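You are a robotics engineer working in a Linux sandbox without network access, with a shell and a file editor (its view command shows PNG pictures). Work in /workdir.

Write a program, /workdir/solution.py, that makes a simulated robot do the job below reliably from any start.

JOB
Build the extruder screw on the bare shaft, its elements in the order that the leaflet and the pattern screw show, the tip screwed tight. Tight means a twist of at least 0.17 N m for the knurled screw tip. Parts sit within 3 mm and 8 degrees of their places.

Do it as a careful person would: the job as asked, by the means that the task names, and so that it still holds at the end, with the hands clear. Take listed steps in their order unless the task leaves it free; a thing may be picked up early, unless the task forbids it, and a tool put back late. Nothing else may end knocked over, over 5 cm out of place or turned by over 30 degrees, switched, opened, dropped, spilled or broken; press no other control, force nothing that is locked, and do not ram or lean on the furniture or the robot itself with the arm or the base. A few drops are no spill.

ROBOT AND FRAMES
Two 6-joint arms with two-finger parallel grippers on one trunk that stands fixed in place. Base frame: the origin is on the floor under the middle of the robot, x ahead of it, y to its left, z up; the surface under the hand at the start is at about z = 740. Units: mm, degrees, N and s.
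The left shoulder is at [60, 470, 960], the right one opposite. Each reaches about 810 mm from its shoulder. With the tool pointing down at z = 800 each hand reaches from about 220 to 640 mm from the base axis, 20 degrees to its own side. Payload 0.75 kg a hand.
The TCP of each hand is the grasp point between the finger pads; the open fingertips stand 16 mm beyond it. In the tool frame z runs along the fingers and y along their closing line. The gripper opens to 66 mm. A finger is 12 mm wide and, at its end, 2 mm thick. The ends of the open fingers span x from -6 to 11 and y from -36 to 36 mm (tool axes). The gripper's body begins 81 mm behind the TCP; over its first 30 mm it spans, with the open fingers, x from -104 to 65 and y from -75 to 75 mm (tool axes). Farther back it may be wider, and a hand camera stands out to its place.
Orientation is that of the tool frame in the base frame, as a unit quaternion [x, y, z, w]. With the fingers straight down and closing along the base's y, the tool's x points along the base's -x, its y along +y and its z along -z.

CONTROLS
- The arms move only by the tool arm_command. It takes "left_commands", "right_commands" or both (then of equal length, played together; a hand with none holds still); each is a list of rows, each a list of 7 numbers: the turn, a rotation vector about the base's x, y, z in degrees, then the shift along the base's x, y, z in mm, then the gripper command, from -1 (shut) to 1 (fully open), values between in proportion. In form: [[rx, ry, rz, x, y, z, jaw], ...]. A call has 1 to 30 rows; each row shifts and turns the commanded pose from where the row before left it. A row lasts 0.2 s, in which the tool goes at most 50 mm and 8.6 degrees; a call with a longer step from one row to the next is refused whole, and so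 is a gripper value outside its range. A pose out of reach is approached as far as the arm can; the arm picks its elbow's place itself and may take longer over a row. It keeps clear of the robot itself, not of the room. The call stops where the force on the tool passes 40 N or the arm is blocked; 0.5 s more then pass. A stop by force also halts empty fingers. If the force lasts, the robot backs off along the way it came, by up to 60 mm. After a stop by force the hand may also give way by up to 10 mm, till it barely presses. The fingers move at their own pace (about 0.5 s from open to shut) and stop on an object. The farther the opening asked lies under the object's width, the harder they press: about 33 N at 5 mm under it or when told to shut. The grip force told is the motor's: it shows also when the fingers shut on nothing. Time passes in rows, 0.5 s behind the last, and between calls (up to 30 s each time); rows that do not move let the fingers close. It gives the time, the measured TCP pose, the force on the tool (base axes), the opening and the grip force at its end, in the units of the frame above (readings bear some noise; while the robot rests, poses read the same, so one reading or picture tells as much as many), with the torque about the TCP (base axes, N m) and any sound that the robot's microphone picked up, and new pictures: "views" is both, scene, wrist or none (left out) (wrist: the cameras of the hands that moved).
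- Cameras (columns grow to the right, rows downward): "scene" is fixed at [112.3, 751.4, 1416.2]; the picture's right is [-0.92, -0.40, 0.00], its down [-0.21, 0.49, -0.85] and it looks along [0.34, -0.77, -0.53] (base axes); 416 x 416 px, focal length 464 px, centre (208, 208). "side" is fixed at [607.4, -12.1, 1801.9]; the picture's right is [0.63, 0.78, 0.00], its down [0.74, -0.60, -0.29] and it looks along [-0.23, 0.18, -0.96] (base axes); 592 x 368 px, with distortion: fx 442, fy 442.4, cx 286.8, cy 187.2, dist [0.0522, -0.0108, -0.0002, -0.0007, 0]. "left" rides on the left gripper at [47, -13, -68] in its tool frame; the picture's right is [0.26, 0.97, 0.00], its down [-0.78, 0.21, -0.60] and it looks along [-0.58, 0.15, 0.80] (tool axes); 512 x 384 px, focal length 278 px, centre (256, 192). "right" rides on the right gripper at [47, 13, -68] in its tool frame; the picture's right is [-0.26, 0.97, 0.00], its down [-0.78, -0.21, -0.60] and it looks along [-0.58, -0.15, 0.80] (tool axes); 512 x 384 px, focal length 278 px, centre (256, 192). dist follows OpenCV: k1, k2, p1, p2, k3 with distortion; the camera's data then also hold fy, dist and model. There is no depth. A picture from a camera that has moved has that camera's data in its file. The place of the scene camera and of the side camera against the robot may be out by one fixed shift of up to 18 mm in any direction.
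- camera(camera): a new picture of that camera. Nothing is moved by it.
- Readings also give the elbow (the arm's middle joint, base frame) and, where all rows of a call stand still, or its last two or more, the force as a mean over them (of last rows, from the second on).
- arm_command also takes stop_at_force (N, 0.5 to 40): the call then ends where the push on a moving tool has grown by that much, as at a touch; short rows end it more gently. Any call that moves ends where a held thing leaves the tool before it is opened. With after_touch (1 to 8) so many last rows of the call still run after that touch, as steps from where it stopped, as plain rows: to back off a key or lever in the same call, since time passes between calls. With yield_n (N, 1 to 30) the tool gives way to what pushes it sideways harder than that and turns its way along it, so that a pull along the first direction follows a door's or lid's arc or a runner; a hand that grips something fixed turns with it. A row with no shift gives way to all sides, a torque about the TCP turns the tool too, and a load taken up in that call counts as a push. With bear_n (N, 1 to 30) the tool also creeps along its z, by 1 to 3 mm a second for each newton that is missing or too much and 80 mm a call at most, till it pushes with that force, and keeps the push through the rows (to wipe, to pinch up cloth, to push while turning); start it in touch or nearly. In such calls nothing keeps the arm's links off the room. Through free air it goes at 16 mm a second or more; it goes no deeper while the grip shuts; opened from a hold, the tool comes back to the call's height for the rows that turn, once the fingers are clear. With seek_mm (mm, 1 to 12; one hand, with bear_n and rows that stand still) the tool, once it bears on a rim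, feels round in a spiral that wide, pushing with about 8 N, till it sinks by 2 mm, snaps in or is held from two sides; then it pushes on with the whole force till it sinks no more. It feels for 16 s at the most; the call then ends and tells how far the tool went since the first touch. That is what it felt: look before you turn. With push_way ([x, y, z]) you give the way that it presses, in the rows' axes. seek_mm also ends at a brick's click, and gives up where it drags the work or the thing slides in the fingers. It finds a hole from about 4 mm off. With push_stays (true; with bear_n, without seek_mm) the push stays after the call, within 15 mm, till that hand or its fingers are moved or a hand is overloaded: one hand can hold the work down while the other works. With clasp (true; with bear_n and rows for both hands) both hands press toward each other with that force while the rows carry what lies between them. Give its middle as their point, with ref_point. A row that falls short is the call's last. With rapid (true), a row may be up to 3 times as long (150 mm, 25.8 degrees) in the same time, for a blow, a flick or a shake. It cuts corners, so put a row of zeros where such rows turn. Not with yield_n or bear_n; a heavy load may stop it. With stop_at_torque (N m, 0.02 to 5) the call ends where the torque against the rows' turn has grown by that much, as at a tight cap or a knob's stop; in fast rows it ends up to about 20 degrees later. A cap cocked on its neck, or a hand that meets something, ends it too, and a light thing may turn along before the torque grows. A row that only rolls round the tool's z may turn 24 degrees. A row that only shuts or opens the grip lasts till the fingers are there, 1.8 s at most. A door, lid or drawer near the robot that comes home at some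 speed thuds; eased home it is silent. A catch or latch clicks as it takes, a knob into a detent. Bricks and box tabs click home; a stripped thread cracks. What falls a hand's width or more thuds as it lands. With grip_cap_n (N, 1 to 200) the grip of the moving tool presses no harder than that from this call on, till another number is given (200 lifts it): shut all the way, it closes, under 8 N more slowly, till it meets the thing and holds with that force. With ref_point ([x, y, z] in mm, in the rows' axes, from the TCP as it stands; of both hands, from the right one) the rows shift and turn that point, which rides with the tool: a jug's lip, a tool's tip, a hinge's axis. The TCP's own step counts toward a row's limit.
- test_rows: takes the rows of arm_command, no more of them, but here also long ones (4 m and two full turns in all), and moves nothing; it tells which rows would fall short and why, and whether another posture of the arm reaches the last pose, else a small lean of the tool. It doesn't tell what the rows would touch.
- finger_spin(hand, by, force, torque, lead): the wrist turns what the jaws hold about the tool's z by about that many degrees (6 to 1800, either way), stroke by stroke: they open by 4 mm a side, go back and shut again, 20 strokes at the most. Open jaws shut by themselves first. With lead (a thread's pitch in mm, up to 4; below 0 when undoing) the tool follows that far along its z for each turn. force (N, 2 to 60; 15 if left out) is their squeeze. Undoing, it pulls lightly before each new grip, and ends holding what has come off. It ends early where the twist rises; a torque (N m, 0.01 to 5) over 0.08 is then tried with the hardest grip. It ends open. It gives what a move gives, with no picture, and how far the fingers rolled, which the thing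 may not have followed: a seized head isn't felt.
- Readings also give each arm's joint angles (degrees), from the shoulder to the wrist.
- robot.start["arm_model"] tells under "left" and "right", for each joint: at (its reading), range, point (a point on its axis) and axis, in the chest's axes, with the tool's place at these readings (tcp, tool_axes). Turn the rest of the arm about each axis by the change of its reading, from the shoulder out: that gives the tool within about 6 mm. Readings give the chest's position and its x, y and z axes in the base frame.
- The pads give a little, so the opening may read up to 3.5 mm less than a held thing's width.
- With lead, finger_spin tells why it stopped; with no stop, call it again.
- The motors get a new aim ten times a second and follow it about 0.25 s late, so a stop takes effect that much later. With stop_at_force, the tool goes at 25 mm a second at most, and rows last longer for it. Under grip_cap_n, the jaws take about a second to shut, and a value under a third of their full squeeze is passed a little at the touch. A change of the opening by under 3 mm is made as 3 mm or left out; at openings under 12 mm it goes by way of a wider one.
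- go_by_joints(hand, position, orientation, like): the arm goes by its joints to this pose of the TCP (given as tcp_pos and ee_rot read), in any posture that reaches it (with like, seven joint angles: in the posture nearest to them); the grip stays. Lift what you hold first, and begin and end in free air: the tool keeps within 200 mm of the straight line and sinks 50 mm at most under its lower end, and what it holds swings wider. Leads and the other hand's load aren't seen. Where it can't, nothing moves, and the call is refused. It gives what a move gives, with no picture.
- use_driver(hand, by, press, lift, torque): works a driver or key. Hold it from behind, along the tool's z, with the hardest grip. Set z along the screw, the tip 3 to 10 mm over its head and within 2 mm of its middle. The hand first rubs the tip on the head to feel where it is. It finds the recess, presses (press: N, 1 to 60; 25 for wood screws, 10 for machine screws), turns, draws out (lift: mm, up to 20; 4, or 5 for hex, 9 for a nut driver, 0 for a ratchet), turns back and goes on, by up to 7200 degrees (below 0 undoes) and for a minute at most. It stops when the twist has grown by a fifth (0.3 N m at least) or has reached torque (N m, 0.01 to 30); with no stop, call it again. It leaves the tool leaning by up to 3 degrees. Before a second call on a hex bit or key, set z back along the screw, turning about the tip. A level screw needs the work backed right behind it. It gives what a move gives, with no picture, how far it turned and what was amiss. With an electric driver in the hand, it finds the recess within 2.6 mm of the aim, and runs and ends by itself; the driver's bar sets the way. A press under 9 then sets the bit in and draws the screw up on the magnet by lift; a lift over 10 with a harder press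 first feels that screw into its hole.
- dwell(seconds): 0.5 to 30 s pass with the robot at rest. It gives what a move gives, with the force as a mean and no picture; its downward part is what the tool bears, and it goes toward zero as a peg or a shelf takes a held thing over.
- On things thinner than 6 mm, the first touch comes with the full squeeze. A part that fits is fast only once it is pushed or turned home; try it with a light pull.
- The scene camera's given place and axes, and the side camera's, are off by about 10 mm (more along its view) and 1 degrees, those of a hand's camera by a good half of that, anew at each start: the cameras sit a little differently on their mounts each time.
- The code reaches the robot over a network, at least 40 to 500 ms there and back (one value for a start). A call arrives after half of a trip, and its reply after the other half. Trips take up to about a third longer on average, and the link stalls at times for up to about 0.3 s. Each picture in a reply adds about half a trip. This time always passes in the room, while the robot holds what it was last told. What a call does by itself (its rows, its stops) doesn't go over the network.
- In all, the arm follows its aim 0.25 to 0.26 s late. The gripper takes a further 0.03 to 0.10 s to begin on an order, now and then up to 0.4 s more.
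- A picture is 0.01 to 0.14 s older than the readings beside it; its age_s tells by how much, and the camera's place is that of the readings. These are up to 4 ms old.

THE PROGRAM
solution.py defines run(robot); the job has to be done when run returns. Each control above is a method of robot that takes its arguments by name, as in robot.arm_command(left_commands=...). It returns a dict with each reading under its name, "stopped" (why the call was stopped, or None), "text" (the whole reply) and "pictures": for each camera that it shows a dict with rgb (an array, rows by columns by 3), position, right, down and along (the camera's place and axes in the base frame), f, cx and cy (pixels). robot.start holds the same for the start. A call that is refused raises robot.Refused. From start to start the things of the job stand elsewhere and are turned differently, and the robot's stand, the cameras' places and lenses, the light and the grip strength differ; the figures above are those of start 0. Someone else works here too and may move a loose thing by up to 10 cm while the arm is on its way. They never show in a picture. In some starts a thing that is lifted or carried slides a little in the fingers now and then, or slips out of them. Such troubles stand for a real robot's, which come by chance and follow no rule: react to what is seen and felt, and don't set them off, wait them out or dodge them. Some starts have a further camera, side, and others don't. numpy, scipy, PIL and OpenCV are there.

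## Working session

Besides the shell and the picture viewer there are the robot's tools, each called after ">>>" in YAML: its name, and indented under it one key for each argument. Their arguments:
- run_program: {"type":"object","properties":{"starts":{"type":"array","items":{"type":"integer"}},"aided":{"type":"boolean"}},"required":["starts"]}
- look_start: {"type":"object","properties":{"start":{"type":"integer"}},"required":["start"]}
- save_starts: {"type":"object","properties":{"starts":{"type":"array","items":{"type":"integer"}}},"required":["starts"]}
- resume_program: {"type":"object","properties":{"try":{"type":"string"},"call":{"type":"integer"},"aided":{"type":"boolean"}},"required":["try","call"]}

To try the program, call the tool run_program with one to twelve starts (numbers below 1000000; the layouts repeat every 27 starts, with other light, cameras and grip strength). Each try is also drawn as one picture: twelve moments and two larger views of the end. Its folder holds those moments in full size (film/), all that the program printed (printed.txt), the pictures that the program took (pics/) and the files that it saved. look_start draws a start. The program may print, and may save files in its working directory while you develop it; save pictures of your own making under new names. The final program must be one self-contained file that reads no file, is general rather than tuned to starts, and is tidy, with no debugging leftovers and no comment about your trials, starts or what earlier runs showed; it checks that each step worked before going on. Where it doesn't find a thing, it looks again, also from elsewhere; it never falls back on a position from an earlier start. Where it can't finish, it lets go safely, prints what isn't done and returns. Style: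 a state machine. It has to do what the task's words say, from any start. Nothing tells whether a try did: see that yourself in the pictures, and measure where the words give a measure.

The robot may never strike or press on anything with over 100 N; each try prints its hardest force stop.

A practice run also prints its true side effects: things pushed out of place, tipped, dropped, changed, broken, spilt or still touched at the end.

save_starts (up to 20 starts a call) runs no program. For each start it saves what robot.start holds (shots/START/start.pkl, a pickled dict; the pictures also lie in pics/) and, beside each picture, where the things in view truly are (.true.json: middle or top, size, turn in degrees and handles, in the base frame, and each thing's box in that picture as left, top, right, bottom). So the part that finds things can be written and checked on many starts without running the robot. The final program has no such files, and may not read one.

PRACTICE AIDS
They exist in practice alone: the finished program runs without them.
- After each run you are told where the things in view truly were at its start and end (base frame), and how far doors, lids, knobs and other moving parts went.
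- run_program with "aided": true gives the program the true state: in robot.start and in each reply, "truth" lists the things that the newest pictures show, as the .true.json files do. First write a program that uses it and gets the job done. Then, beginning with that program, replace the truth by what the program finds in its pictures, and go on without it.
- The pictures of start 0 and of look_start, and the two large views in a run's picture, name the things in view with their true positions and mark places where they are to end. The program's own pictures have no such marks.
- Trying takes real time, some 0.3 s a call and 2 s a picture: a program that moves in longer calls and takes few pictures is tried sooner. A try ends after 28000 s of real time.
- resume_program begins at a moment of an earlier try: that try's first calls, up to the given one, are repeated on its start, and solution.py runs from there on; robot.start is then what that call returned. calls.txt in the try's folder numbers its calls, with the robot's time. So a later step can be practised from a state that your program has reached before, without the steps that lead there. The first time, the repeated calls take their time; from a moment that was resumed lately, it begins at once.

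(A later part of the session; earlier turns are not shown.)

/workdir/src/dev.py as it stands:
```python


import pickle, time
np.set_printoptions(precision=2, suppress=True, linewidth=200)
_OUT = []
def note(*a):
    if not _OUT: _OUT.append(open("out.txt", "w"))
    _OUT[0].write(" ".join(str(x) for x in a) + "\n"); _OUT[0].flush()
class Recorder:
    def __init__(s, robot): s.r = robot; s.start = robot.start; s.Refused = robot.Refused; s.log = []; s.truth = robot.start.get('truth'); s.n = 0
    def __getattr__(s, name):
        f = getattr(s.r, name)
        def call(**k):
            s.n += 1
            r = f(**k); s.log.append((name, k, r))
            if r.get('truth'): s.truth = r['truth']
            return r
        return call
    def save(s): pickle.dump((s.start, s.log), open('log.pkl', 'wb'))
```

```bash
cd /workdir && ls && wc -l src/*.py && cat build.sh py && cat src/a_geometry.py src/b_room.py
```

```text
V0.pkl
__pycache__
build.sh
crop.py
dev.py
fingers.pkl
kin.py
layouts.pkl
lib1.py
mont.py
mr.py
old
pics
pnp.pkl
py
runs
shots
solution.py
src
start0
tmp
vis.py
  142 src/a_geometry.py
   74 src/b_room.py
  194 src/c_arm.py
  112 src/d_view.py
   19 src/dev.py
   58 src/e_fingers.py
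  203 src/f_shapes.py
  101 src/g_atlas.py
   53 src/h_station.py
   48 src/i_parts.py
  236 src/k_bench.py
 1240 total
#!/bin/bash
# ./build.sh tmp/x.py : dev build ; ./build.sh : final build
cd /workdir; if [ -n "$1" ]; then cat src/[a-y]_*.py src/dev.py $1 > solution.py; else cat src/[a-z]_*.py > solution.py; fi; python -m py_compile solution.py
#!/bin/bash
cd /workdir; rm -f tmp/m.png; OMP_NUM_THREADS=1 OPENBLAS_NUM_THREADS=1 PYTHONPATH=/workdir:$PYTHONPATH python "$@"
"""Build the extruder screw on the bare shaft and screw its tip tight.

Both hand cameras survey the bench and calibrate the arms on what they see. Each part is then looked
at closely, picked up, measured in the fingers and threaded on the shaft; the tip is turned home in
strokes until the wrist feels the twist. Lengths are in mm, angles in degrees.
"""
import heapq

import cv2
import numpy as np
from scipy.spatial.transform import Rotation

ORDER = ("feed", "feed", "metering", "kneading", "kneading", "reverse", "feed", "metering", "mixer", "metering",
         "metering")
SEARCH_RADIUS = 480.0
TABLE = 740.0
COLLAR_TOP = TABLE + 24
SHAFT_TOP = TABLE + 226
STUD_TOP = TABLE + 237
UP = np.array([0.0, 0.0, 1.0])
RAD = np.pi / 180


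class Trouble(Exception):
    """A step did not work; the state machine decides how to go on."""


# ---------------------------------------------------------------- geometry

def norm(v):
    return np.linalg.norm(v, axis=-1)


def unit(v):
    return v / np.maximum(norm(v), 1e-12)[..., None]


def wrap(angle, period=360):
    return (angle + period / 2) % period - period / 2


def turn(vector):
    return Rotation.from_rotvec(np.array(vector, float) * RAD).as_matrix()


def turn_of(matrix):
    return Rotation.from_matrix(matrix).as_rotvec() / RAD


def about(axis, angle):
    """Rotation matrices about a coordinate axis, for any array of angles."""
    angle = np.asarray(angle, float) * RAD
    i, j = (axis + 1) % 3, (axis + 2) % 3
    matrix = np.zeros(angle.shape + (3, 3))
    matrix[..., axis, axis] = 1
    matrix[..., i, i] = matrix[..., j, j] = np.cos(angle)
    matrix[..., j, i] = np.sin(angle)
    matrix[..., i, j] = -np.sin(angle)
    return matrix


def ry(angle):
    return about(1, angle)


def rz(angle):
    return about(2, angle)


def transposed(matrix):
    return np.swapaxes(matrix, -1, -2)


def apply(matrix, vector):
    return (matrix @ np.asarray(vector, float)[..., None])[..., 0]


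def heading(vector):
    return np.arctan2(vector[..., 1], vector[..., 0]) / RAD


def hand_attitude(azimuth, lean):
    """The fingers point down, leaning toward the azimuth; a positive lean lowers the camera's side."""
    return rz(azimuth) @ ry(180 - np.asarray(lean, float))


class Linkage:
    """Closed-form kinematics of one arm, with waist and rolls counted anticlockwise."""

    LOW = np.array([-120.0, -90, 28, -105, 14, -166])
    HIGH = np.array([120.0, 65, 165, 105, 119, 166])

    def __init__(self, model, chest):
        moving = [0, 1, 3, 4, 5, 6]
        points = np.array(model["point"])[moving] + chest
        way = np.sign(model["axis"][0][2])
        self.signs = np.array([way, 1, 1, way, 1, way])
        at = np.array(model["at"])[moving] * self.signs
        self.shoulder = points[1]
        self.upper = (rz(at[0]) @ ry(at[1])).T @ (points[2] - points[1]) * [1, 0, 1]
        self.fore = norm(points[4] - points[2])
        self.hand = norm(np.array(model["tcp"]) + chest - points[4])

    def links(self, q):
        """Elbow, wrist and the frames of waist, forearm, wrist and tool."""
        waist = rz(q[..., 0])
        fore = waist @ ry(q[..., 1] + q[..., 2])
        roll = fore @ rz(q[..., 3])
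        tool = roll @ ry(q[..., 4]) @ rz(q[..., 5])
        elbow = self.shoulder + waist @ ry(q[..., 1]) @ self.upper
        return elbow, elbow + self.fore * fore[..., 2], waist, fore, roll, tool

    def pose(self, q):
        _, wrist, _, _, _, tool = self.links(q)
        return tool, wrist + self.hand * tool[..., 2]

    def axes(self, q):
        """Direction of each joint's axis and a point on it."""
        elbow, wrist, waist, fore, roll, tool = self.links(q)
        return (np.array([UP, waist[:, 1], waist[:, 1], fore[:, 2], roll[:, 1], tool[:, 2]]),
                np.array([self.shoulder, self.shoulder, elbow, wrist, wrist, wrist]))

    def joints(self, tool, tcp):
        """Elbow-up joint angles; a pose out of reach gives a stretched elbow."""
        reach = tcp - self.hand * tool[..., 2] - self.shoulder
        far, upper = norm(reach), norm(self.upper)
        rise = np.arcsin(reach[..., 2] / far) / RAD

        def corner(near, opposite):
            return np.arccos(np.clip((near ** 2 + far ** 2 - opposite ** 2) / (2 * near * far), -1, 1)) / RAD

        waist = heading(reach)
        shoulder = np.arctan2(self.upper[2], self.upper[0]) / RAD - rise - corner(upper, self.fore)
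        pitch = 90 - rise + corner(self.fore, upper)
        rest = transposed(rz(waist) @ ry(pitch)) @ tool
        return np.stack([waist, shoulder, pitch - shoulder, heading(rest[..., 2]),
                         np.arccos(np.clip(rest[..., 2, 2], -1, 1)) / RAD,
                         np.arctan2(rest[..., 2, 1], -rest[..., 2, 0]) / RAD], -1)

    def slack(self, q):
        """Degrees left to the nearest working limit of a joint."""
        return np.minimum(q - self.LOW, self.HIGH - q).min(-1)


# ---------------------------------------------------------------- what stands in the way

SLAB_FRONT, SLAB_TOP = 170.0, 834.0


def hand_boxes(side, gap):
    """Centres and half sizes of boxes round a hand, in its tool frame; the fingertips come last."""
    camera = sorted([-2 * side, -31 * side])
    boxes = [(-28, 22, -78, 78, -102, -72), (22, 66, *camera, -104, -64), (-120, -30, -26, 26, -144, -96),
             (-36, 36, -36, 36, -190, -100)]
    for x0, x1, thick, z0, z1 in ((-33, 25, 28, -72, -32), (-24, 21, 22, -32, -15), (-14, 15, 14, -15, 2),
                                  (-7, 8, 6, 2, 16)):
        boxes += [(x0, x1, gap / 2, gap / 2 + thick, z0, z1), (x0, x1, -gap / 2 - thick, -gap / 2, z0, z1)]
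    spans = np.array(boxes, float).reshape(-1, 3, 2)
    return spans.mean(2), (spans[..., 1] - spans[..., 0]) / 2


def arm_balls(linkage, q):
    """Centres and radii of balls along the upper arm and the forearm."""
    elbow, wrist = linkage.links(q)[:2]
    upper = [linkage.shoulder + (elbow - linkage.shoulder) * t for t in (0.4, 0.7, 1.0)]
    fore = [elbow + (wrist - elbow) * t for t in np.linspace(0.16, 1, 7)]
    return np.stack(upper + fore, -2), np.array([50.0] * 3 + [40.0] * 6 + [45.0])


def column(xy, bottom, top, radius):
    heights = np.linspace(bottom, top, int((top - bottom) / 14) + 2)
    return [(xy[0], xy[1], z, radius) for z in heights]


class Room:
    """Balls and convex blocks that an arm has to keep clear of, besides the bench and the base slab."""

    CORNERS = np.array([(x, y, z) for x in (-1, 1) for y in (-1, 1) for z in (-1, 1)], float)

    def __init__(self, balls=(), blocks=()):
        self.balls = np.array(balls, float).reshape(-1, 4)
        self.blocks = list(blocks)

    def to_blocks(self, points):
        ahead, above = points[..., 0] - SLAB_FRONT, points[..., 2] - SLAB_TOP
        gaps = np.hypot(np.maximum(ahead, 0), np.maximum(above, 0)) + np.minimum(np.maximum(ahead, above), 0)
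        for normals, offsets in self.blocks:
            gaps = np.minimum(gaps, (points @ normals.T - offsets).max(-1))
        return gaps

    def clearance(self, linkage, side, q, gap, load=None, working=False, floor=TABLE):
        """Least distance to anything for each posture; working fingertips may come down to the bench."""
        q = np.reshape(q, (-1, 6))
        if len(q) > 400:
            return np.concatenate([self.clearance(linkage, side, q[i:i + 400], gap, load, working, floor)
                                   for i in range(0, len(q), 400)])
        tool, tcp = linkage.pose(q)
        centres, halves = hand_boxes(side, gap)
        if load is not None and not working:
            centres, halves = np.vstack([centres, load]), np.vstack([halves, [15, 13, 15]])
        corners = centres[:, None] + halves[:, None] * self.CORNERS
        rail = (corners[0, [0, 1, 4, 5]] + corners[0, [2, 3, 6, 7]]) / 2
        points = np.vstack([rail, corners.reshape(-1, 3)]) @ transposed(tool) + tcp[:, None]
        low = points[:, :-32] if working else points
        least = np.minimum(low[..., 2].min(1) - floor, self.to_blocks(points).min(1))
        joints, radii = arm_balls(linkage, q)
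        least = np.minimum(least, (np.minimum(self.to_blocks(joints), joints[..., 2] - floor) - radii).min(1))
        if len(self.balls):
            apart = norm(joints[:, :, None] - self.balls[:, :3]) - radii[:, None] - self.balls[:, 3]
            least = np.minimum(least, apart.min((1, 2)))
            local = (self.balls[:, :3] - tcp[:, None]) @ tool
            i, j = np.nonzero(norm(local - [0, 0, -90]) < 190 + self.balls[:, 3])
            out = np.abs(local[i, j, None] - centres) - halves
            gaps = norm(np.maximum(out, 0)) + np.minimum(out.max(-1), 0)
            np.minimum.at(least, i, gaps.min(1) - self.balls[j, 3])
        return np.minimum(least, 60)
```

```bash
cd /workdir && cat src/c_arm.py
```

```text
# ---------------------------------------------------------------- one arm

def nominal_mount(side):
    right, down, along = [0.256 * side, 0.9667, 0], [-0.776, 0.2055 * side, -0.5965], [-0.5766, 0.1527 * side, 0.8027]
    return Rotation.from_matrix(np.array([right, down, along]).T).as_matrix(), np.array([47.2, -12.7 * side, -67.9])


class Arm:
    """Moves one soft arm. Postures are true joint angles: the readings plus the errors found so far."""

    STICK = np.array([0.13, 0.7, 0.4, 0.15, 0.2, 0.15])
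    SPEED = np.array([4.0, 4, 4.5, 7, 6, 8])

    def __init__(self, robot, name):
        self.robot, self.name = robot, name
        self.side = 1 if name == "left" else -1
        self.linkage = Linkage(robot.start["arm_model"][name], np.array(robot.start["chest position"]))
        self.errors = np.zeros(ERROR_COUNT)
        self.mount = nominal_mount(self.side)
        self.droop = np.array([0, 1.0, 0.45, 0, 0, 0])
        self.way = np.zeros(6)
        self.jaw = 1.0
        self.load = None
        self.take_readings(robot.start)
        self.command = self.read_pose

    def take_readings(self, reply):
        name = self.name
        self.reply = reply
        self.read_pose = (Rotation.from_quat(reply[name + "_ee_rot"]).as_matrix(),
                          np.array(reply[name + "_tcp_pos"], float))
        self.read = self.linkage.joints(*self.read_pose)
        self.gap = reply[name + "_finger_gap"]
        self.twist = reply[name + "_torque"][2]

    def true_of(self, read):
        return read + error_terms(self.linkage, read) @ self.errors[:JOINT_TERMS]

    def read_of(self, q):
        read = q - self.errors[:6]
        return read + q - self.true_of(read)

    @property
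    def q(self):
        return self.true_of(self.read)

    @property
    def pose(self):
        return self.linkage.pose(self.q)

    @property
    def tcp(self):
        return self.pose[1]

    @property
    def lens(self):
        """The camera's axes and place in the tool frame."""
        return turn(self.errors[-6:-3]) @ self.mount[0], self.mount[1] + self.errors[-3:]

    def camera(self, q):
        (tool, tcp), (axes, eye) = self.linkage.pose(q), self.lens
        return tool @ axes, tcp + tool @ eye

    def clearance(self, room, q, gap=None, working=False):
        return room.clearance(self.linkage, self.side, q, self.gap if gap is None else gap, self.load, working)

    def clear(self, room, q, margin, gap=None, working=False):
        """Which postures keep a margin, and would not be taken by the robot for touching its own base."""
        if not len(q):
            return np.zeros(0, bool)
        own = Room().clearance(self.linkage, self.side, self.read_of(q), self.gap if gap is None else gap, floor=0)
        return (self.clearance(room, q, gap, working) > margin) & (own > 6)

    def send(self, rows, **options):
        """Play rows and keep track of the commanded pose."""
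        for first in range(0, len(rows), 30):
            part = [[float(v) for v in row] + [self.jaw] for row in rows[first:first + 30]]
            reply = self.robot.arm_command(**{self.name + "_commands": part}, views="none", **options)
            self.take_readings(reply)
            if reply["stopped"] or "short by" in reply["text"]:
                self.command = self.read_pose
                raise Trouble(f"{self.name} arm: {reply['stopped'] or 'a pose is out of reach'}")
            for row in part:
                self.command = turn(row[:3]) @ self.command[0], self.command[1] + row[3:6]

    def follow(self, path, start=None, learn=True):
        """Go through postures, aiming beyond each by the joints' droop and friction."""
        reads = self.read_of(np.vstack([self.q if start is None else start, path]))
        tool, tcp = self.command
        rows = []
        for before, after in zip(reads, reads[1:]):
            self.way = np.where(np.abs(after - before) > 0.02, np.sign(after - before), self.way)
            next_tool, next_tcp = self.linkage.pose(after - self.droop + self.way * self.STICK)
            step = np.r_[turn_of(next_tool @ tool.T), next_tcp - tcp]
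            count = int(max(norm(step[:3]) / 8.5, norm(step[3:]) / 49)) + 1
            rows += [step / count] * count
            tool, tcp = next_tool, next_tcp
        self.send(rows)
        if learn:
            droop = self.read - self.linkage.joints(*self.command) + self.way * self.STICK
            self.droop = np.clip(droop, [-1, -1.5, -1.5, -1.5, -1.5, -1.5], [1, 3.5, 2.5, 1.5, 1.5, 1.5])

    def sweep(self, goals):
        """Go from posture to posture along straight lines of the joints, easing in and out."""
        path, q = [], self.q
        for goal in goals:
            count = int(1.3 * np.abs((goal - q) / self.SPEED).max()) + 2
            share = np.linspace(0, 1, count + 1)[1:, None]
            path += list(q + (goal - q) * (share + 3 * share ** 2 - 2 * share ** 3) / 2)
            q = goal
        self.follow(path)

    def line(self, tool, tcp, step=20.0):
        """Postures along the straight way of the tool to a pose."""
        now, here = self.pose
        spin = turn_of(tool @ now.T)
        count = int(max(norm(tcp - here) / step, norm(spin) / 5)) + 1
        share = np.linspace(0, 1, count + 1)[1:, None]
        return self.linkage.joints(turn(spin * share) @ now, here + (tcp - here) * share)

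    def glide(self, tool, tcp, step=20.0, learn=True):
        self.follow(self.line(tool, tcp, step), learn=learn)

    def settle(self, tool, tcp, within, tries=4, step=20.0):
        """Glide to a pose and correct until the readings are close to it."""
        for _ in range(tries):
            self.glide(tool, tcp, step)
            if norm(self.tcp - tcp) < within:
                break

    def travel(self, room, goal):
        self.sweep(find_way(self, room, self.q, goal))

    def set_jaws(self, gap, **options):
        self.jaw = float(np.clip(gap / 33 - 1, -1, 1))
        self.send([np.zeros(6)], **options)

    def synchronise(self):
        """Give the robot an absolute pose, so that the commanded one is known."""
        tool, tcp = self.linkage.pose(self.read - self.droop)
        reply = self.robot.go_by_joints(hand=self.name, position=tcp.tolist(),
                                        orientation=Rotation.from_matrix(tool).as_quat().tolist(),
                                        like=self.reply[self.name + "_joint angles"])
        self.command = tool, tcp
        self.take_readings(reply)


def find_way(arm, room, start, goal, margin=24.0):
    """Postures that lead to the goal clear of the room, from a lazily checked road map."""
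    linkage = arm.linkage
    ends = np.array([start, goal])
    end_tcps, end_gaps = linkage.pose(ends)[1], arm.clearance(room, ends)

    def free(a, b):
        q = np.linspace(a, b, int(np.abs((b - a) / [1, 1, 1, 3, 2, 4]).max()) + 2)
        away = norm(linkage.pose(q)[1][:, None] - end_tcps)
        needed = np.minimum((end_gaps - 3 + 0.15 * away).min(1), margin)
        return (arm.clearance(room, q) >= needed).all()

    if free(start, goal):
        return [goal]
    chance = np.random.default_rng(0)
    for count in (60, 200, 500):
        share = np.clip(chance.uniform(-0.4, 1.4, (count, 1)) + chance.normal(0, 0.15, (count, 6)), 0, 1)
        nodes = start + (goal - start) * share
        nodes += chance.uniform(0, 1, (count, 1)) * chance.normal([0, -22, 0, 0, 8, 0], [9, 12, 16, 12, 18, 25], (count, 6))
        nodes = nodes[linkage.slack(nodes) > 0]
        nodes = np.vstack([ends, nodes[arm.clearance(room, nodes) > margin]])
        costs = norm((nodes[:, None] - nodes) / Arm.SPEED) + 3
        queue, parent = [(costs[0, 1], 0.0, 0, 0)], {}
        while queue:
            _, spent, node, before = heapq.heappop(queue)
            if node in parent or (node and not free(nodes[before], nodes[node])):
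                continue
            parent[node] = before
            if node == 1:
                way = [1]
                while parent[way[-1]]:
                    way.append(parent[way[-1]])
                return list(nodes[way[::-1]])
            for other in {1, *np.argsort(costs[node])[:30].tolist()} - parent.keys():
                cost = spent + costs[node, other]
                heapq.heappush(queue, (cost + costs[other, 1], cost, other, node))
    raise Trouble(f"{arm.name} arm: no clear way")


JOINT_TERMS = 6
ERROR_COUNT = JOINT_TERMS + 6


def error_terms(linkage, read):
    return np.broadcast_to(np.eye(6), read.shape[:-1] + (6, 6))
```

```bash
cd /workdir && cat src/d_view.py src/e_fingers.py src/f_shapes.py
```

```text
# ---------------------------------------------------------------- pictures

class View:
    """One picture with its edge maps and the camera pose that is believed for it."""

    WAYS = 12

    def __init__(self, picture, arm=None):
        self.arm = arm
        self.read, self.gap = (arm.read.copy(), arm.gap) if arm else (None, None)
        self.picture, self.rgb = picture, picture["rgb"]
        self.height, self.width = self.rgb.shape[:2]
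        self.focal = picture["f"]
        self.centre = np.array([picture["cx"], picture["cy"]]) - 0.5
        self.axes, self.eye = np.eye(3), np.zeros(3)
        self.shade = cv2.GaussianBlur(np.log(self.rgb.astype(np.float32) + 18), (0, 0), 0.7)
        self.slope_x = cv2.Scharr(self.shade, -1, 1, 0) / 32
        self.slope_y = cv2.Scharr(self.shade, -1, 0, 1) / 32
        self.open = np.zeros((self.height, self.width), np.float32)
        self.open[2:-2, 2:-2] = 1
        self.maps = None

    def locate(self):
        """Take the camera's pose from the arm's present calibration."""
        self.axes, self.eye = self.arm.camera(self.arm.true_of(self.read))
        return self

    def project(self, points):
        local = (points - self.eye) @ self.axes
        return local[..., :2] / np.maximum(local[..., 2:], 1.0) * self.focal + self.centre

    def ray(self, pixels):
        flat = (np.asarray(pixels, float) - self.centre) / self.focal
        return np.concatenate([flat, np.ones_like(flat[..., :1])], -1) @ self.axes.T

    def on_level(self, pixels, z):
        ray = self.ray(pixels)
        return self.eye + ray * (z - self.eye[2]) / np.minimum(ray[..., 2:], -1e-3)

    def scale(self, point):
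        """Pixels per millimetre at a point."""
        return self.focal / np.maximum((point - self.eye) @ self.axes[:, 2], 1.0)

    @staticmethod
    def sample(image, pixels):
        if not pixels.size:
            return np.zeros(pixels.shape[:-1] + image.shape[2:])
        grid = np.clip(pixels, -9, 9999).astype(np.float32).reshape(-1, 1, 2)
        parts = [cv2.remap(image, grid[i:i + 30000], None, cv2.INTER_LINEAR) for i in range(0, len(grid), 30000)]
        return np.concatenate(parts).reshape(pixels.shape[:-1] + image.shape[2:])

    def shows(self, points):
        return self.sample(self.open, self.project(points)) > 0.99

    def edge_maps(self):
        """For each direction, how much more of an edge each pixel is than its surroundings."""
        if self.maps is None:
            total = (self.slope_x ** 2 + self.slope_y ** 2).mean(-1) + 1e-9
            self.maps = []
            for angle in np.arange(self.WAYS, dtype=np.float32) * np.float32(np.pi / self.WAYS):
                power = ((self.slope_x * np.cos(angle) + self.slope_y * np.sin(angle)) ** 2).mean(-1)
                edge = np.sqrt(power) / (np.sqrt(power) + 0.025) * (power / total) ** 2
                self.maps.append((edge - cv2.blur(edge, (9, 9))) * self.open)
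        return self.maps

    def search(self, pixels, normals, reach):
        """The best shift of an outline within a reach in pixels, and its score."""
        maps = self.edge_maps()
        ways = np.rint(heading(normals) / 180 * self.WAYS).astype(int) % self.WAYS
        score = np.zeros((2 * reach + 1, 2 * reach + 1), np.float32)
        for (u, v), way in zip((np.rint(pixels).astype(int) - reach).tolist(), ways.tolist()):
            u0, v0 = max(u, 0), max(v, 0)
            u1, v1 = min(u + 2 * reach + 1, self.width), min(v + 2 * reach + 1, self.height)
            if u1 > u0 and v1 > v0:
                score[v0 - v:v1 - v, u0 - u:u1 - u] += maps[way][v0:v1, u0:u1]
        v, u = np.unravel_index(score.argmax(), score.shape)
        return np.array([u, v], float) - reach, score[v, u] / max(len(pixels), 1)

    def match(self, pixels, normals, reach):
        """For each outline point: the offset to the best edge along its normal, and that edge's weight."""
        steps = np.arange(-reach - 0.5, reach + 0.51, 0.5)
        grid = pixels[:, None] + normals[:, None] * steps[:, None]
        slope_x, slope_y = self.sample(self.slope_x, grid), self.sample(self.slope_y, grid)
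        nx, ny = normals[:, None, :1], normals[:, None, 1:]
        across = np.sqrt(((slope_x * nx + slope_y * ny) ** 2).mean(-1))
        along = ((slope_x * ny - slope_y * nx) ** 2).mean(-1)[:, 1:-1]
        mid = across[:, 1:-1]
        peak = (mid >= across[:, :-2]) & (mid > across[:, 2:]) & (self.sample(self.open, grid)[:, 1:-1] > 0.99)
        weight = mid / (mid + 0.025) * (mid ** 2 / (mid ** 2 + along + 1e-9)) ** 3 * peak
        best = (weight * np.exp(-(steps[1:-1] / reach) ** 2)).argmax(1)
        row = np.arange(len(best))
        low, top, high = across[row, best], across[row, best + 1], across[row, best + 2]
        offset = steps[best + 1] + 0.25 * np.clip((low - high) / np.minimum(low - 2 * top + high, -1e-9), -2, 2)
        return offset, weight[row, best]

    def motion(self, points, normals, pivot):
        """Pixels that outline points move along their normals per degree about a pivot and per millimetre."""
        local = (points - self.eye) @ self.axes
        depth = np.maximum(local[:, 2:], 1.0)
        shift = np.c_[normals, -(normals * local[:, :2]).sum(1, keepdims=True) / depth] * self.focal / depth @ self.axes.T
        return np.c_[np.cross(points - pivot, shift) * RAD, shift]

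    def line_outline(self, starts, ends, spacing):
        """Points along straight edges, and their normals in the picture."""
        points, normals = [], []
        for start, end in zip(starts, ends):
            count = int(norm(end - start) / spacing) + 2
            points.append(start + (end - start) * np.linspace(0.1, 0.9, count)[:, None])
            normals.append(np.tile(unit((np.cross(end - start, start - self.eye) @ self.axes)[:2]), (count, 1)))
        return np.vstack(points), np.vstack(normals)


# ---------------------------------------------------------------- the fingers in the picture

# Corners of a finger's outline as the hand camera sees it: tool frame, with y counted from the pad.
FINGER_EDGES = np.array([[(8.22, 2.03, 15.6), (16.2, 19.03, -23.49)],
                         [(6.02, 0.06, 16.08), (-0.38, -0.04, 15.85)],
                         [(-2.09, 0.1, 14.41), (-17.52, 4.4, -28.46)]])
FINGER_OUTLINE = np.array([(-24.5, 6.3, -47.8), (-1.6, -0.1, 15.9), (7.9, 0, 16.3), (8.0, 1.6, 16.4),
                           (18.5, 23.8, -34.4), (23, 90, -34.4)])


def finger_edges(gap):
    return np.concatenate([(FINGER_EDGES + [0, gap / 2, 0]) * [1, side, 1] for side in (1, -1)])


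def find_mount(views):
    """Where the camera sits in the tool frame, from the fingers' outline against changing backgrounds."""
    view = View(dict(views[0].picture, rgb=np.percentile([v.rgb for v in views], 85, axis=0).astype(np.uint8)))
    grey = cv2.GaussianBlur(view.rgb.mean(2).astype(np.float32), (0, 0), 0.6)
    limit = (np.percentile(grey, 15) + np.percentile(grey, 70)) / 2
    _, regions = cv2.connectedComponents((grey > limit).astype(np.uint8))
    outside = (regions == np.bincount(regions[regions > 0]).argmax()).astype(np.uint8)
    distance = cv2.distanceTransform(outside, cv2.DIST_L2, 5) - cv2.distanceTransform(1 - outside, cv2.DIST_L2, 5)
    distance = cv2.GaussianBlur(distance, (0, 0), 1.0)
    view.slope_x, view.slope_y = (cv2.Scharr(grey, -1, *way)[..., None] / 32 / limit for way in ((1, 0), (0, 1)))
    edges = finger_edges(np.mean([v.gap for v in views]))
    axes, eye = nominal_mount(views[0].arm.side)
    change, spread = np.zeros(6), np.array([0.6] * 3 + [6.0] * 3)
    for step in range(16):
        view.axes, view.eye = turn(change[:3]) @ axes, eye + change[3:]
        points, normals = view.line_outline(edges[:, 0], edges[:, 1], 0.8)
        pixels = view.project(points)
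        if step < 10:
            ahead, behind = view.sample(distance, pixels + normals), view.sample(distance, pixels - normals)
            offset, weight = -(ahead + behind) / 2 * np.sign(ahead - behind), view.sample(view.open, pixels)
            weight = weight / (1 + (offset * step / 30) ** 2)
        else:
            offset, weight = view.match(pixels, normals, 2)
            weight = weight / (1 + (offset / 0.6) ** 2)
        motion = -view.motion(points, normals, view.eye)
        change += np.linalg.solve(motion.T * weight @ motion + np.diag(spread ** -2.0),
                                  motion.T @ (weight * offset) - change / spread ** 2)
    return (view.axes, view.eye), (weight > 0.4).mean()


def hide_fingers(view):
    """Mark what the fingers cover in a view."""
    axes, eye = view.arm.mount
    cover = np.zeros((view.height, view.width), np.uint8)
    for side in (1, -1):
        local = ((FINGER_OUTLINE + [0, view.gap / 2, 0]) * [1, side, 1] - eye) @ axes
        pixels = local[:, :2] / local[:, 2:] * view.focal + view.centre
        pixels = np.vstack([pixels, [(pixels[-1, 0], 3000), (pixels[0, 0], 3000)]])
        cv2.fillPoly(cover, [np.rint(pixels).astype(np.int32)], 1)
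    cover = cv2.dilate(cover, np.ones((5, 5), np.uint8))
    view.open[2:-2, 2:-2] = 1 - cover[2:-2, 2:-2]
    view.maps = None


# ---------------------------------------------------------------- shapes, and fitting them to edges

class Wire:
    """Straight edges; each is seen only from the side that its normal points to."""

    def __init__(self, edges, spacing):
        points, tangents, faces = [], [], []
        for start, end, face in np.array(edges, float):
            count = int(norm(end - start) / spacing) + 1
            points.append(start + (end - start) * (np.arange(count)[:, None] + 0.5) / count)
            tangents.append(np.tile(unit(end - start), (count, 1)))
            faces.append(np.tile(face, (count, 1)))
        self.points, self.tangents, self.faces = np.vstack(points), np.vstack(tangents), np.vstack(faces)

    def edges(self, eye):
        rays = unit(self.points - eye)
        seen = (self.faces * rays).sum(1) < -0.12
        return self.points[seen], unit(np.cross(self.tangents, rays))[seen]


def frame_edges(corners, face=UP):
    return [(a, b, face) for a, b in zip(corners, np.roll(corners, -1, 0))]


class Solid:
    """A stack of slices (bottom, top, radius by angle and height, rims) along z, with a bore or none."""

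    def __init__(self, slices, bore=None, around=72, rise=1.5):
        self.bottom, self.top = slices[0][0], slices[-1][1]
        degrees, levels = np.arange(360) * RAD, np.arange(self.bottom + 0.125, self.top, 0.25)
        self.radii = np.zeros((len(levels), 360))
        self.hole = bore(degrees, 0) if bore else np.full(360, -1.0)
        self.skins, rims = [], []
        angles = np.arange(around)[None] * 360 / around * RAD
        for bottom, top, radius, ends in slices:
            within = (levels >= bottom) & (levels < top)
            self.radii[within] = radius(degrees[None], levels[within, None])
            count = int(np.clip((top - bottom) / rise, 2, 40))
            z = bottom + (np.arange(count)[:, None] + 0.5) * (top - bottom) / count
            round_way = self.ring(radius, angles + 0.01, z) - self.ring(radius, angles - 0.01, z)
            up_way = self.ring(radius, angles, z + 0.02) - self.ring(radius, angles, z - 0.02)
            self.skins.append((self.ring(radius, angles, z), unit(np.cross(round_way, up_way))))
            rims += [self.rim(radius, z) for z, drawn in zip((bottom, top), ends) if drawn]
        if bore:
            rims += [self.rim(lambda angle, z: bore(angle, z) + 0.6, z) for z in (self.bottom, self.top)]
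        self.rims, self.tangents = (np.vstack(part) for part in zip(*rims))

    @staticmethod
    def ring(radius, angle, z):
        r = radius(angle, z) + 0 * (angle + z)
        return np.stack([r * np.cos(angle), r * np.sin(angle), z + 0 * r], -1)

    def rim(self, radius, z):
        fine = self.ring(radius, np.arange(721) * 0.5 * RAD, z)
        run = np.r_[0, np.cumsum(norm(np.diff(fine, axis=0)))]
        count = int(np.clip(run[-1] / 0.9, 12, 80))
        at = np.searchsorted(run, (np.arange(count) + 0.5) * run[-1] / count).clip(1, len(fine) - 2)
        return fine[at], unit(fine[at + 1] - fine[at - 1])

    def contains(self, points):
        level = np.floor((points[..., 2] - self.bottom) * 4).astype(int)
        angle = np.rint(heading(points)).astype(int) % 360
        r = np.hypot(points[..., 0], points[..., 1])
        outer = self.radii[level.clip(0, len(self.radii) - 1), angle]
        return (level >= 0) & (level < len(self.radii)) & (r < outer - 0.25) & (r > self.hole[angle] + 0.25)

    def edges(self, eye):
        """Rims and silhouettes seen from a point, with their normals across the line of sight."""
        points, normals = [self.rims], [unit(np.cross(self.tangents, self.rims - eye))]
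        for skin, faces in self.skins:
            facing = (faces * unit(skin - eye)).sum(-1)
            for axis in (0, 1):
                other = np.roll(facing, -1, axis)
                turns = facing * other < 0
                turns[-1] &= axis == 1
                share = (facing[turns] / (facing[turns] - other[turns]))[:, None]
                points.append(skin[turns] * (1 - share) + np.roll(skin, -1, axis)[turns] * share)
                normals.append(unit(faces[turns] * (1 - share) + np.roll(faces, -1, axis)[turns] * share))
        points, normals = np.vstack(points), np.vstack(normals)
        sight = points[:, None] + unit(eye - points)[:, None] * np.geomspace(0.6, 36, 22)[:, None]
        seen = ~self.contains(sight).any(1)
        return points[seen], normals[seen]


def lobes(angle, outer=12.5, root=7.8):
    """The two-lobed, self-wiping cross-section of the screw."""
    flank = 2 * np.arccos((outer + root) / (2 * outer))
    along = np.clip(np.pi / 4 + flank / 2 - np.abs(wrap(angle, np.pi)), 0, flank)
    return np.sqrt((outer + root) ** 2 - (outer * np.sin(along)) ** 2) - outer * np.cos(along)


def flatted(radius, half_width):
    return lambda angle, z: np.minimum(radius, half_width / np.maximum(np.abs(np.sin(angle)), 1e-6))


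def profile(*points):
    """A round slice through points (height, radius)."""
    return lambda angle, z: np.interp(z, *zip(*points))


def flighted(height, hand):
    return Solid([(-height / 2, height / 2, lambda angle, z: lobes(angle - hand * np.pi * (z / height + 0.5)), (1, 1))],
                 BORE, rise=height / 14)


def teeth(angle, z):
    return np.interp(np.abs(wrap(angle / RAD, 45)), [6.5, 13], [12.5, 8.3])


BORE = flatted(5.5, 4.3)
HEIGHTS = {"feed": 24, "metering": 16, "kneading": 20, "reverse": 12, "mixer": 14, "tip": 29}
SHAPES = {
    "feed": flighted(24, 1),
    "metering": flighted(16, 1),
    "reverse": flighted(12, -1),
    "kneading": Solid([(4 * i - 10, 4 * i - 6, lambda angle, z, i=i: lobes(angle - i * np.pi / 4), (1, 1))
                       for i in range(5)], BORE),
    "mixer": Solid([(-7, -2, teeth, (1, 1)), (-2, 2, profile((0, 8.3)), (0, 0)), (2, 7, teeth, (1, 1))],
                   BORE, around=144, rise=2.5),
    "tip": Solid([(-14.5, -1, profile((0, 11.8)), (1, 0)),
                  (-1, 14.5, profile((-1, 11.8), (3, 10.9), (7, 8.7), (11, 5.4), (14.5, 1.0)), (0, 1))], rise=1.0),
}
PLATE_CORNERS = np.array([(-35, -40, 0), (35, -40, 0), (35, 40, 0), (-35, 40, 0)], float)
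PLATE = Wire(frame_edges(PLATE_CORNERS)
             + [(a - 10 * UP, b - 10 * UP, unit(a + b)) for a, b, _ in frame_edges(PLATE_CORNERS)]
             + frame_edges(PLATE_CORNERS * [0.2, 0.65, 1] - [26, 0, 0]), 2.5)
SHEET_LEAN = 62


def on_sheet(*points):
    """Points of the leaflet, given as (to the right, upward along the sheet) from the middle of its foot."""
    return np.array([(up * np.cos(SHEET_LEAN * RAD), -right, up * np.sin(SHEET_LEAN * RAD)) for right, up in points])


SHEET_FACE = ry(-SHEET_LEAN)[:, 2]
SHEET_CORNERS = on_sheet((-210, 0), (210, 0), (210, 299), (-210, 299))
SHEET_PANEL = on_sheet((113, 9), (193, 9), (193, 80), (113, 80))
SHEET = Wire(frame_edges(SHEET_CORNERS, SHEET_FACE) + 3 * frame_edges(SHEET_PANEL, SHEET_FACE)
             + [(*on_sheet((right, 6), (right, 271)), SHEET_FACE) for right in (-101, 0, 101)]
             + [(*on_sheet((-202, up), (202, up)), SHEET_FACE) for up in (96, 185)], 7)


def bare_shaft(stack_top):
    """The part of the shaft that stands out of the stack, about the top of its stud."""
    flats = flatted(5.5, 4.2)
    levels = [z - STUD_TOP for z in sorted({stack_top + 2, max(stack_top + 2, SHAFT_TOP - 60)}) if z < SHAFT_TOP - 8]
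    levels.append(SHAFT_TOP - 4 - STUD_TOP)
    slices = [(a, b, lambda angle, z: flats(angle + np.pi / 2, z), (0, 0)) for a, b in zip(levels, levels[1:])]
    return Solid(slices + [(SHAFT_TOP - STUD_TOP, 0, profile((0, 3.0)), (0, 1))], rise=1.0)


class Fit:
    """A shape's pose in a view, with what the edges tell about it: rows @ (turn, shift) = values."""

    def __init__(self, view, shape, axes, place):
        self.view, self.shape, self.axes, self.place = view, shape, axes, np.array(place, float)
        self.score, self.seen = 0.0, 0.0
        self.rows, self.values = np.zeros((6, 6)), np.zeros(6)

    def outline(self):
        """The shape's edge points that the view could show, their pixels and their normals."""
        view = self.view
        points, normals = self.shape.edges((view.eye - self.place) @ self.axes)
        points = points @ self.axes.T + self.place
        shown = view.shows(points)
        self.seen = shown.mean()
        points, normals = points[shown], normals[shown] @ self.axes.T @ view.axes
        return points, view.project(points), unit(normals[:, :2])

    def search(self, reach, level=True):
        """Shift the shape by up to so many millimetres, on its level or across the view."""
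        view = self.view
        points, pixels, normals = self.outline()
        if len(points) >= 12:
            scale = view.scale(self.place)
            shift, self.score = view.search(pixels, normals, int(min(reach * scale, 45)) + 1)
            aim = view.project(self.place) + shift
            self.place = view.on_level(aim, self.place[2]) if level else view.eye + view.ray(aim) * view.focal / scale
        return self

    def refine(self, spread, reaches=(3, 2.5, 2, 1.5, 1.5), frame=np.eye(3)):
        """Move the shape onto the edges; spread is how freely it may turn and shift in the frame's axes."""
        view, axes, place = self.view, self.axes, self.place
        basis = np.kron(np.eye(2), frame) * spread
        change = np.zeros(6)
        for reach in reaches:
            points, pixels, normals = self.outline()
            if len(points) < 12:
                self.score = 0.0
                return self
            offset, weight = view.match(pixels, normals, reach)
            self.score = (weight * np.exp(-(offset / 1.2) ** 2)).mean()
            weight = weight / (1 + (offset / (0.4 * reach)) ** 2) * min(1, 120 / len(points))
            motion = view.motion(points, normals, self.place)
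            information, pull = motion.T * weight @ motion, motion.T @ (weight * offset)
            step = np.linalg.solve(basis.T @ information @ basis + np.eye(6), basis.T @ pull - change)
            change += step
            self.axes, self.place = turn((basis @ change)[:3]) @ axes, place + (basis @ change)[3:]
        self.rows = np.linalg.cholesky(information + 1e-7 * np.eye(6)).T
        self.values = np.linalg.solve(self.rows.T, pull - information @ basis @ step)
        return self
```

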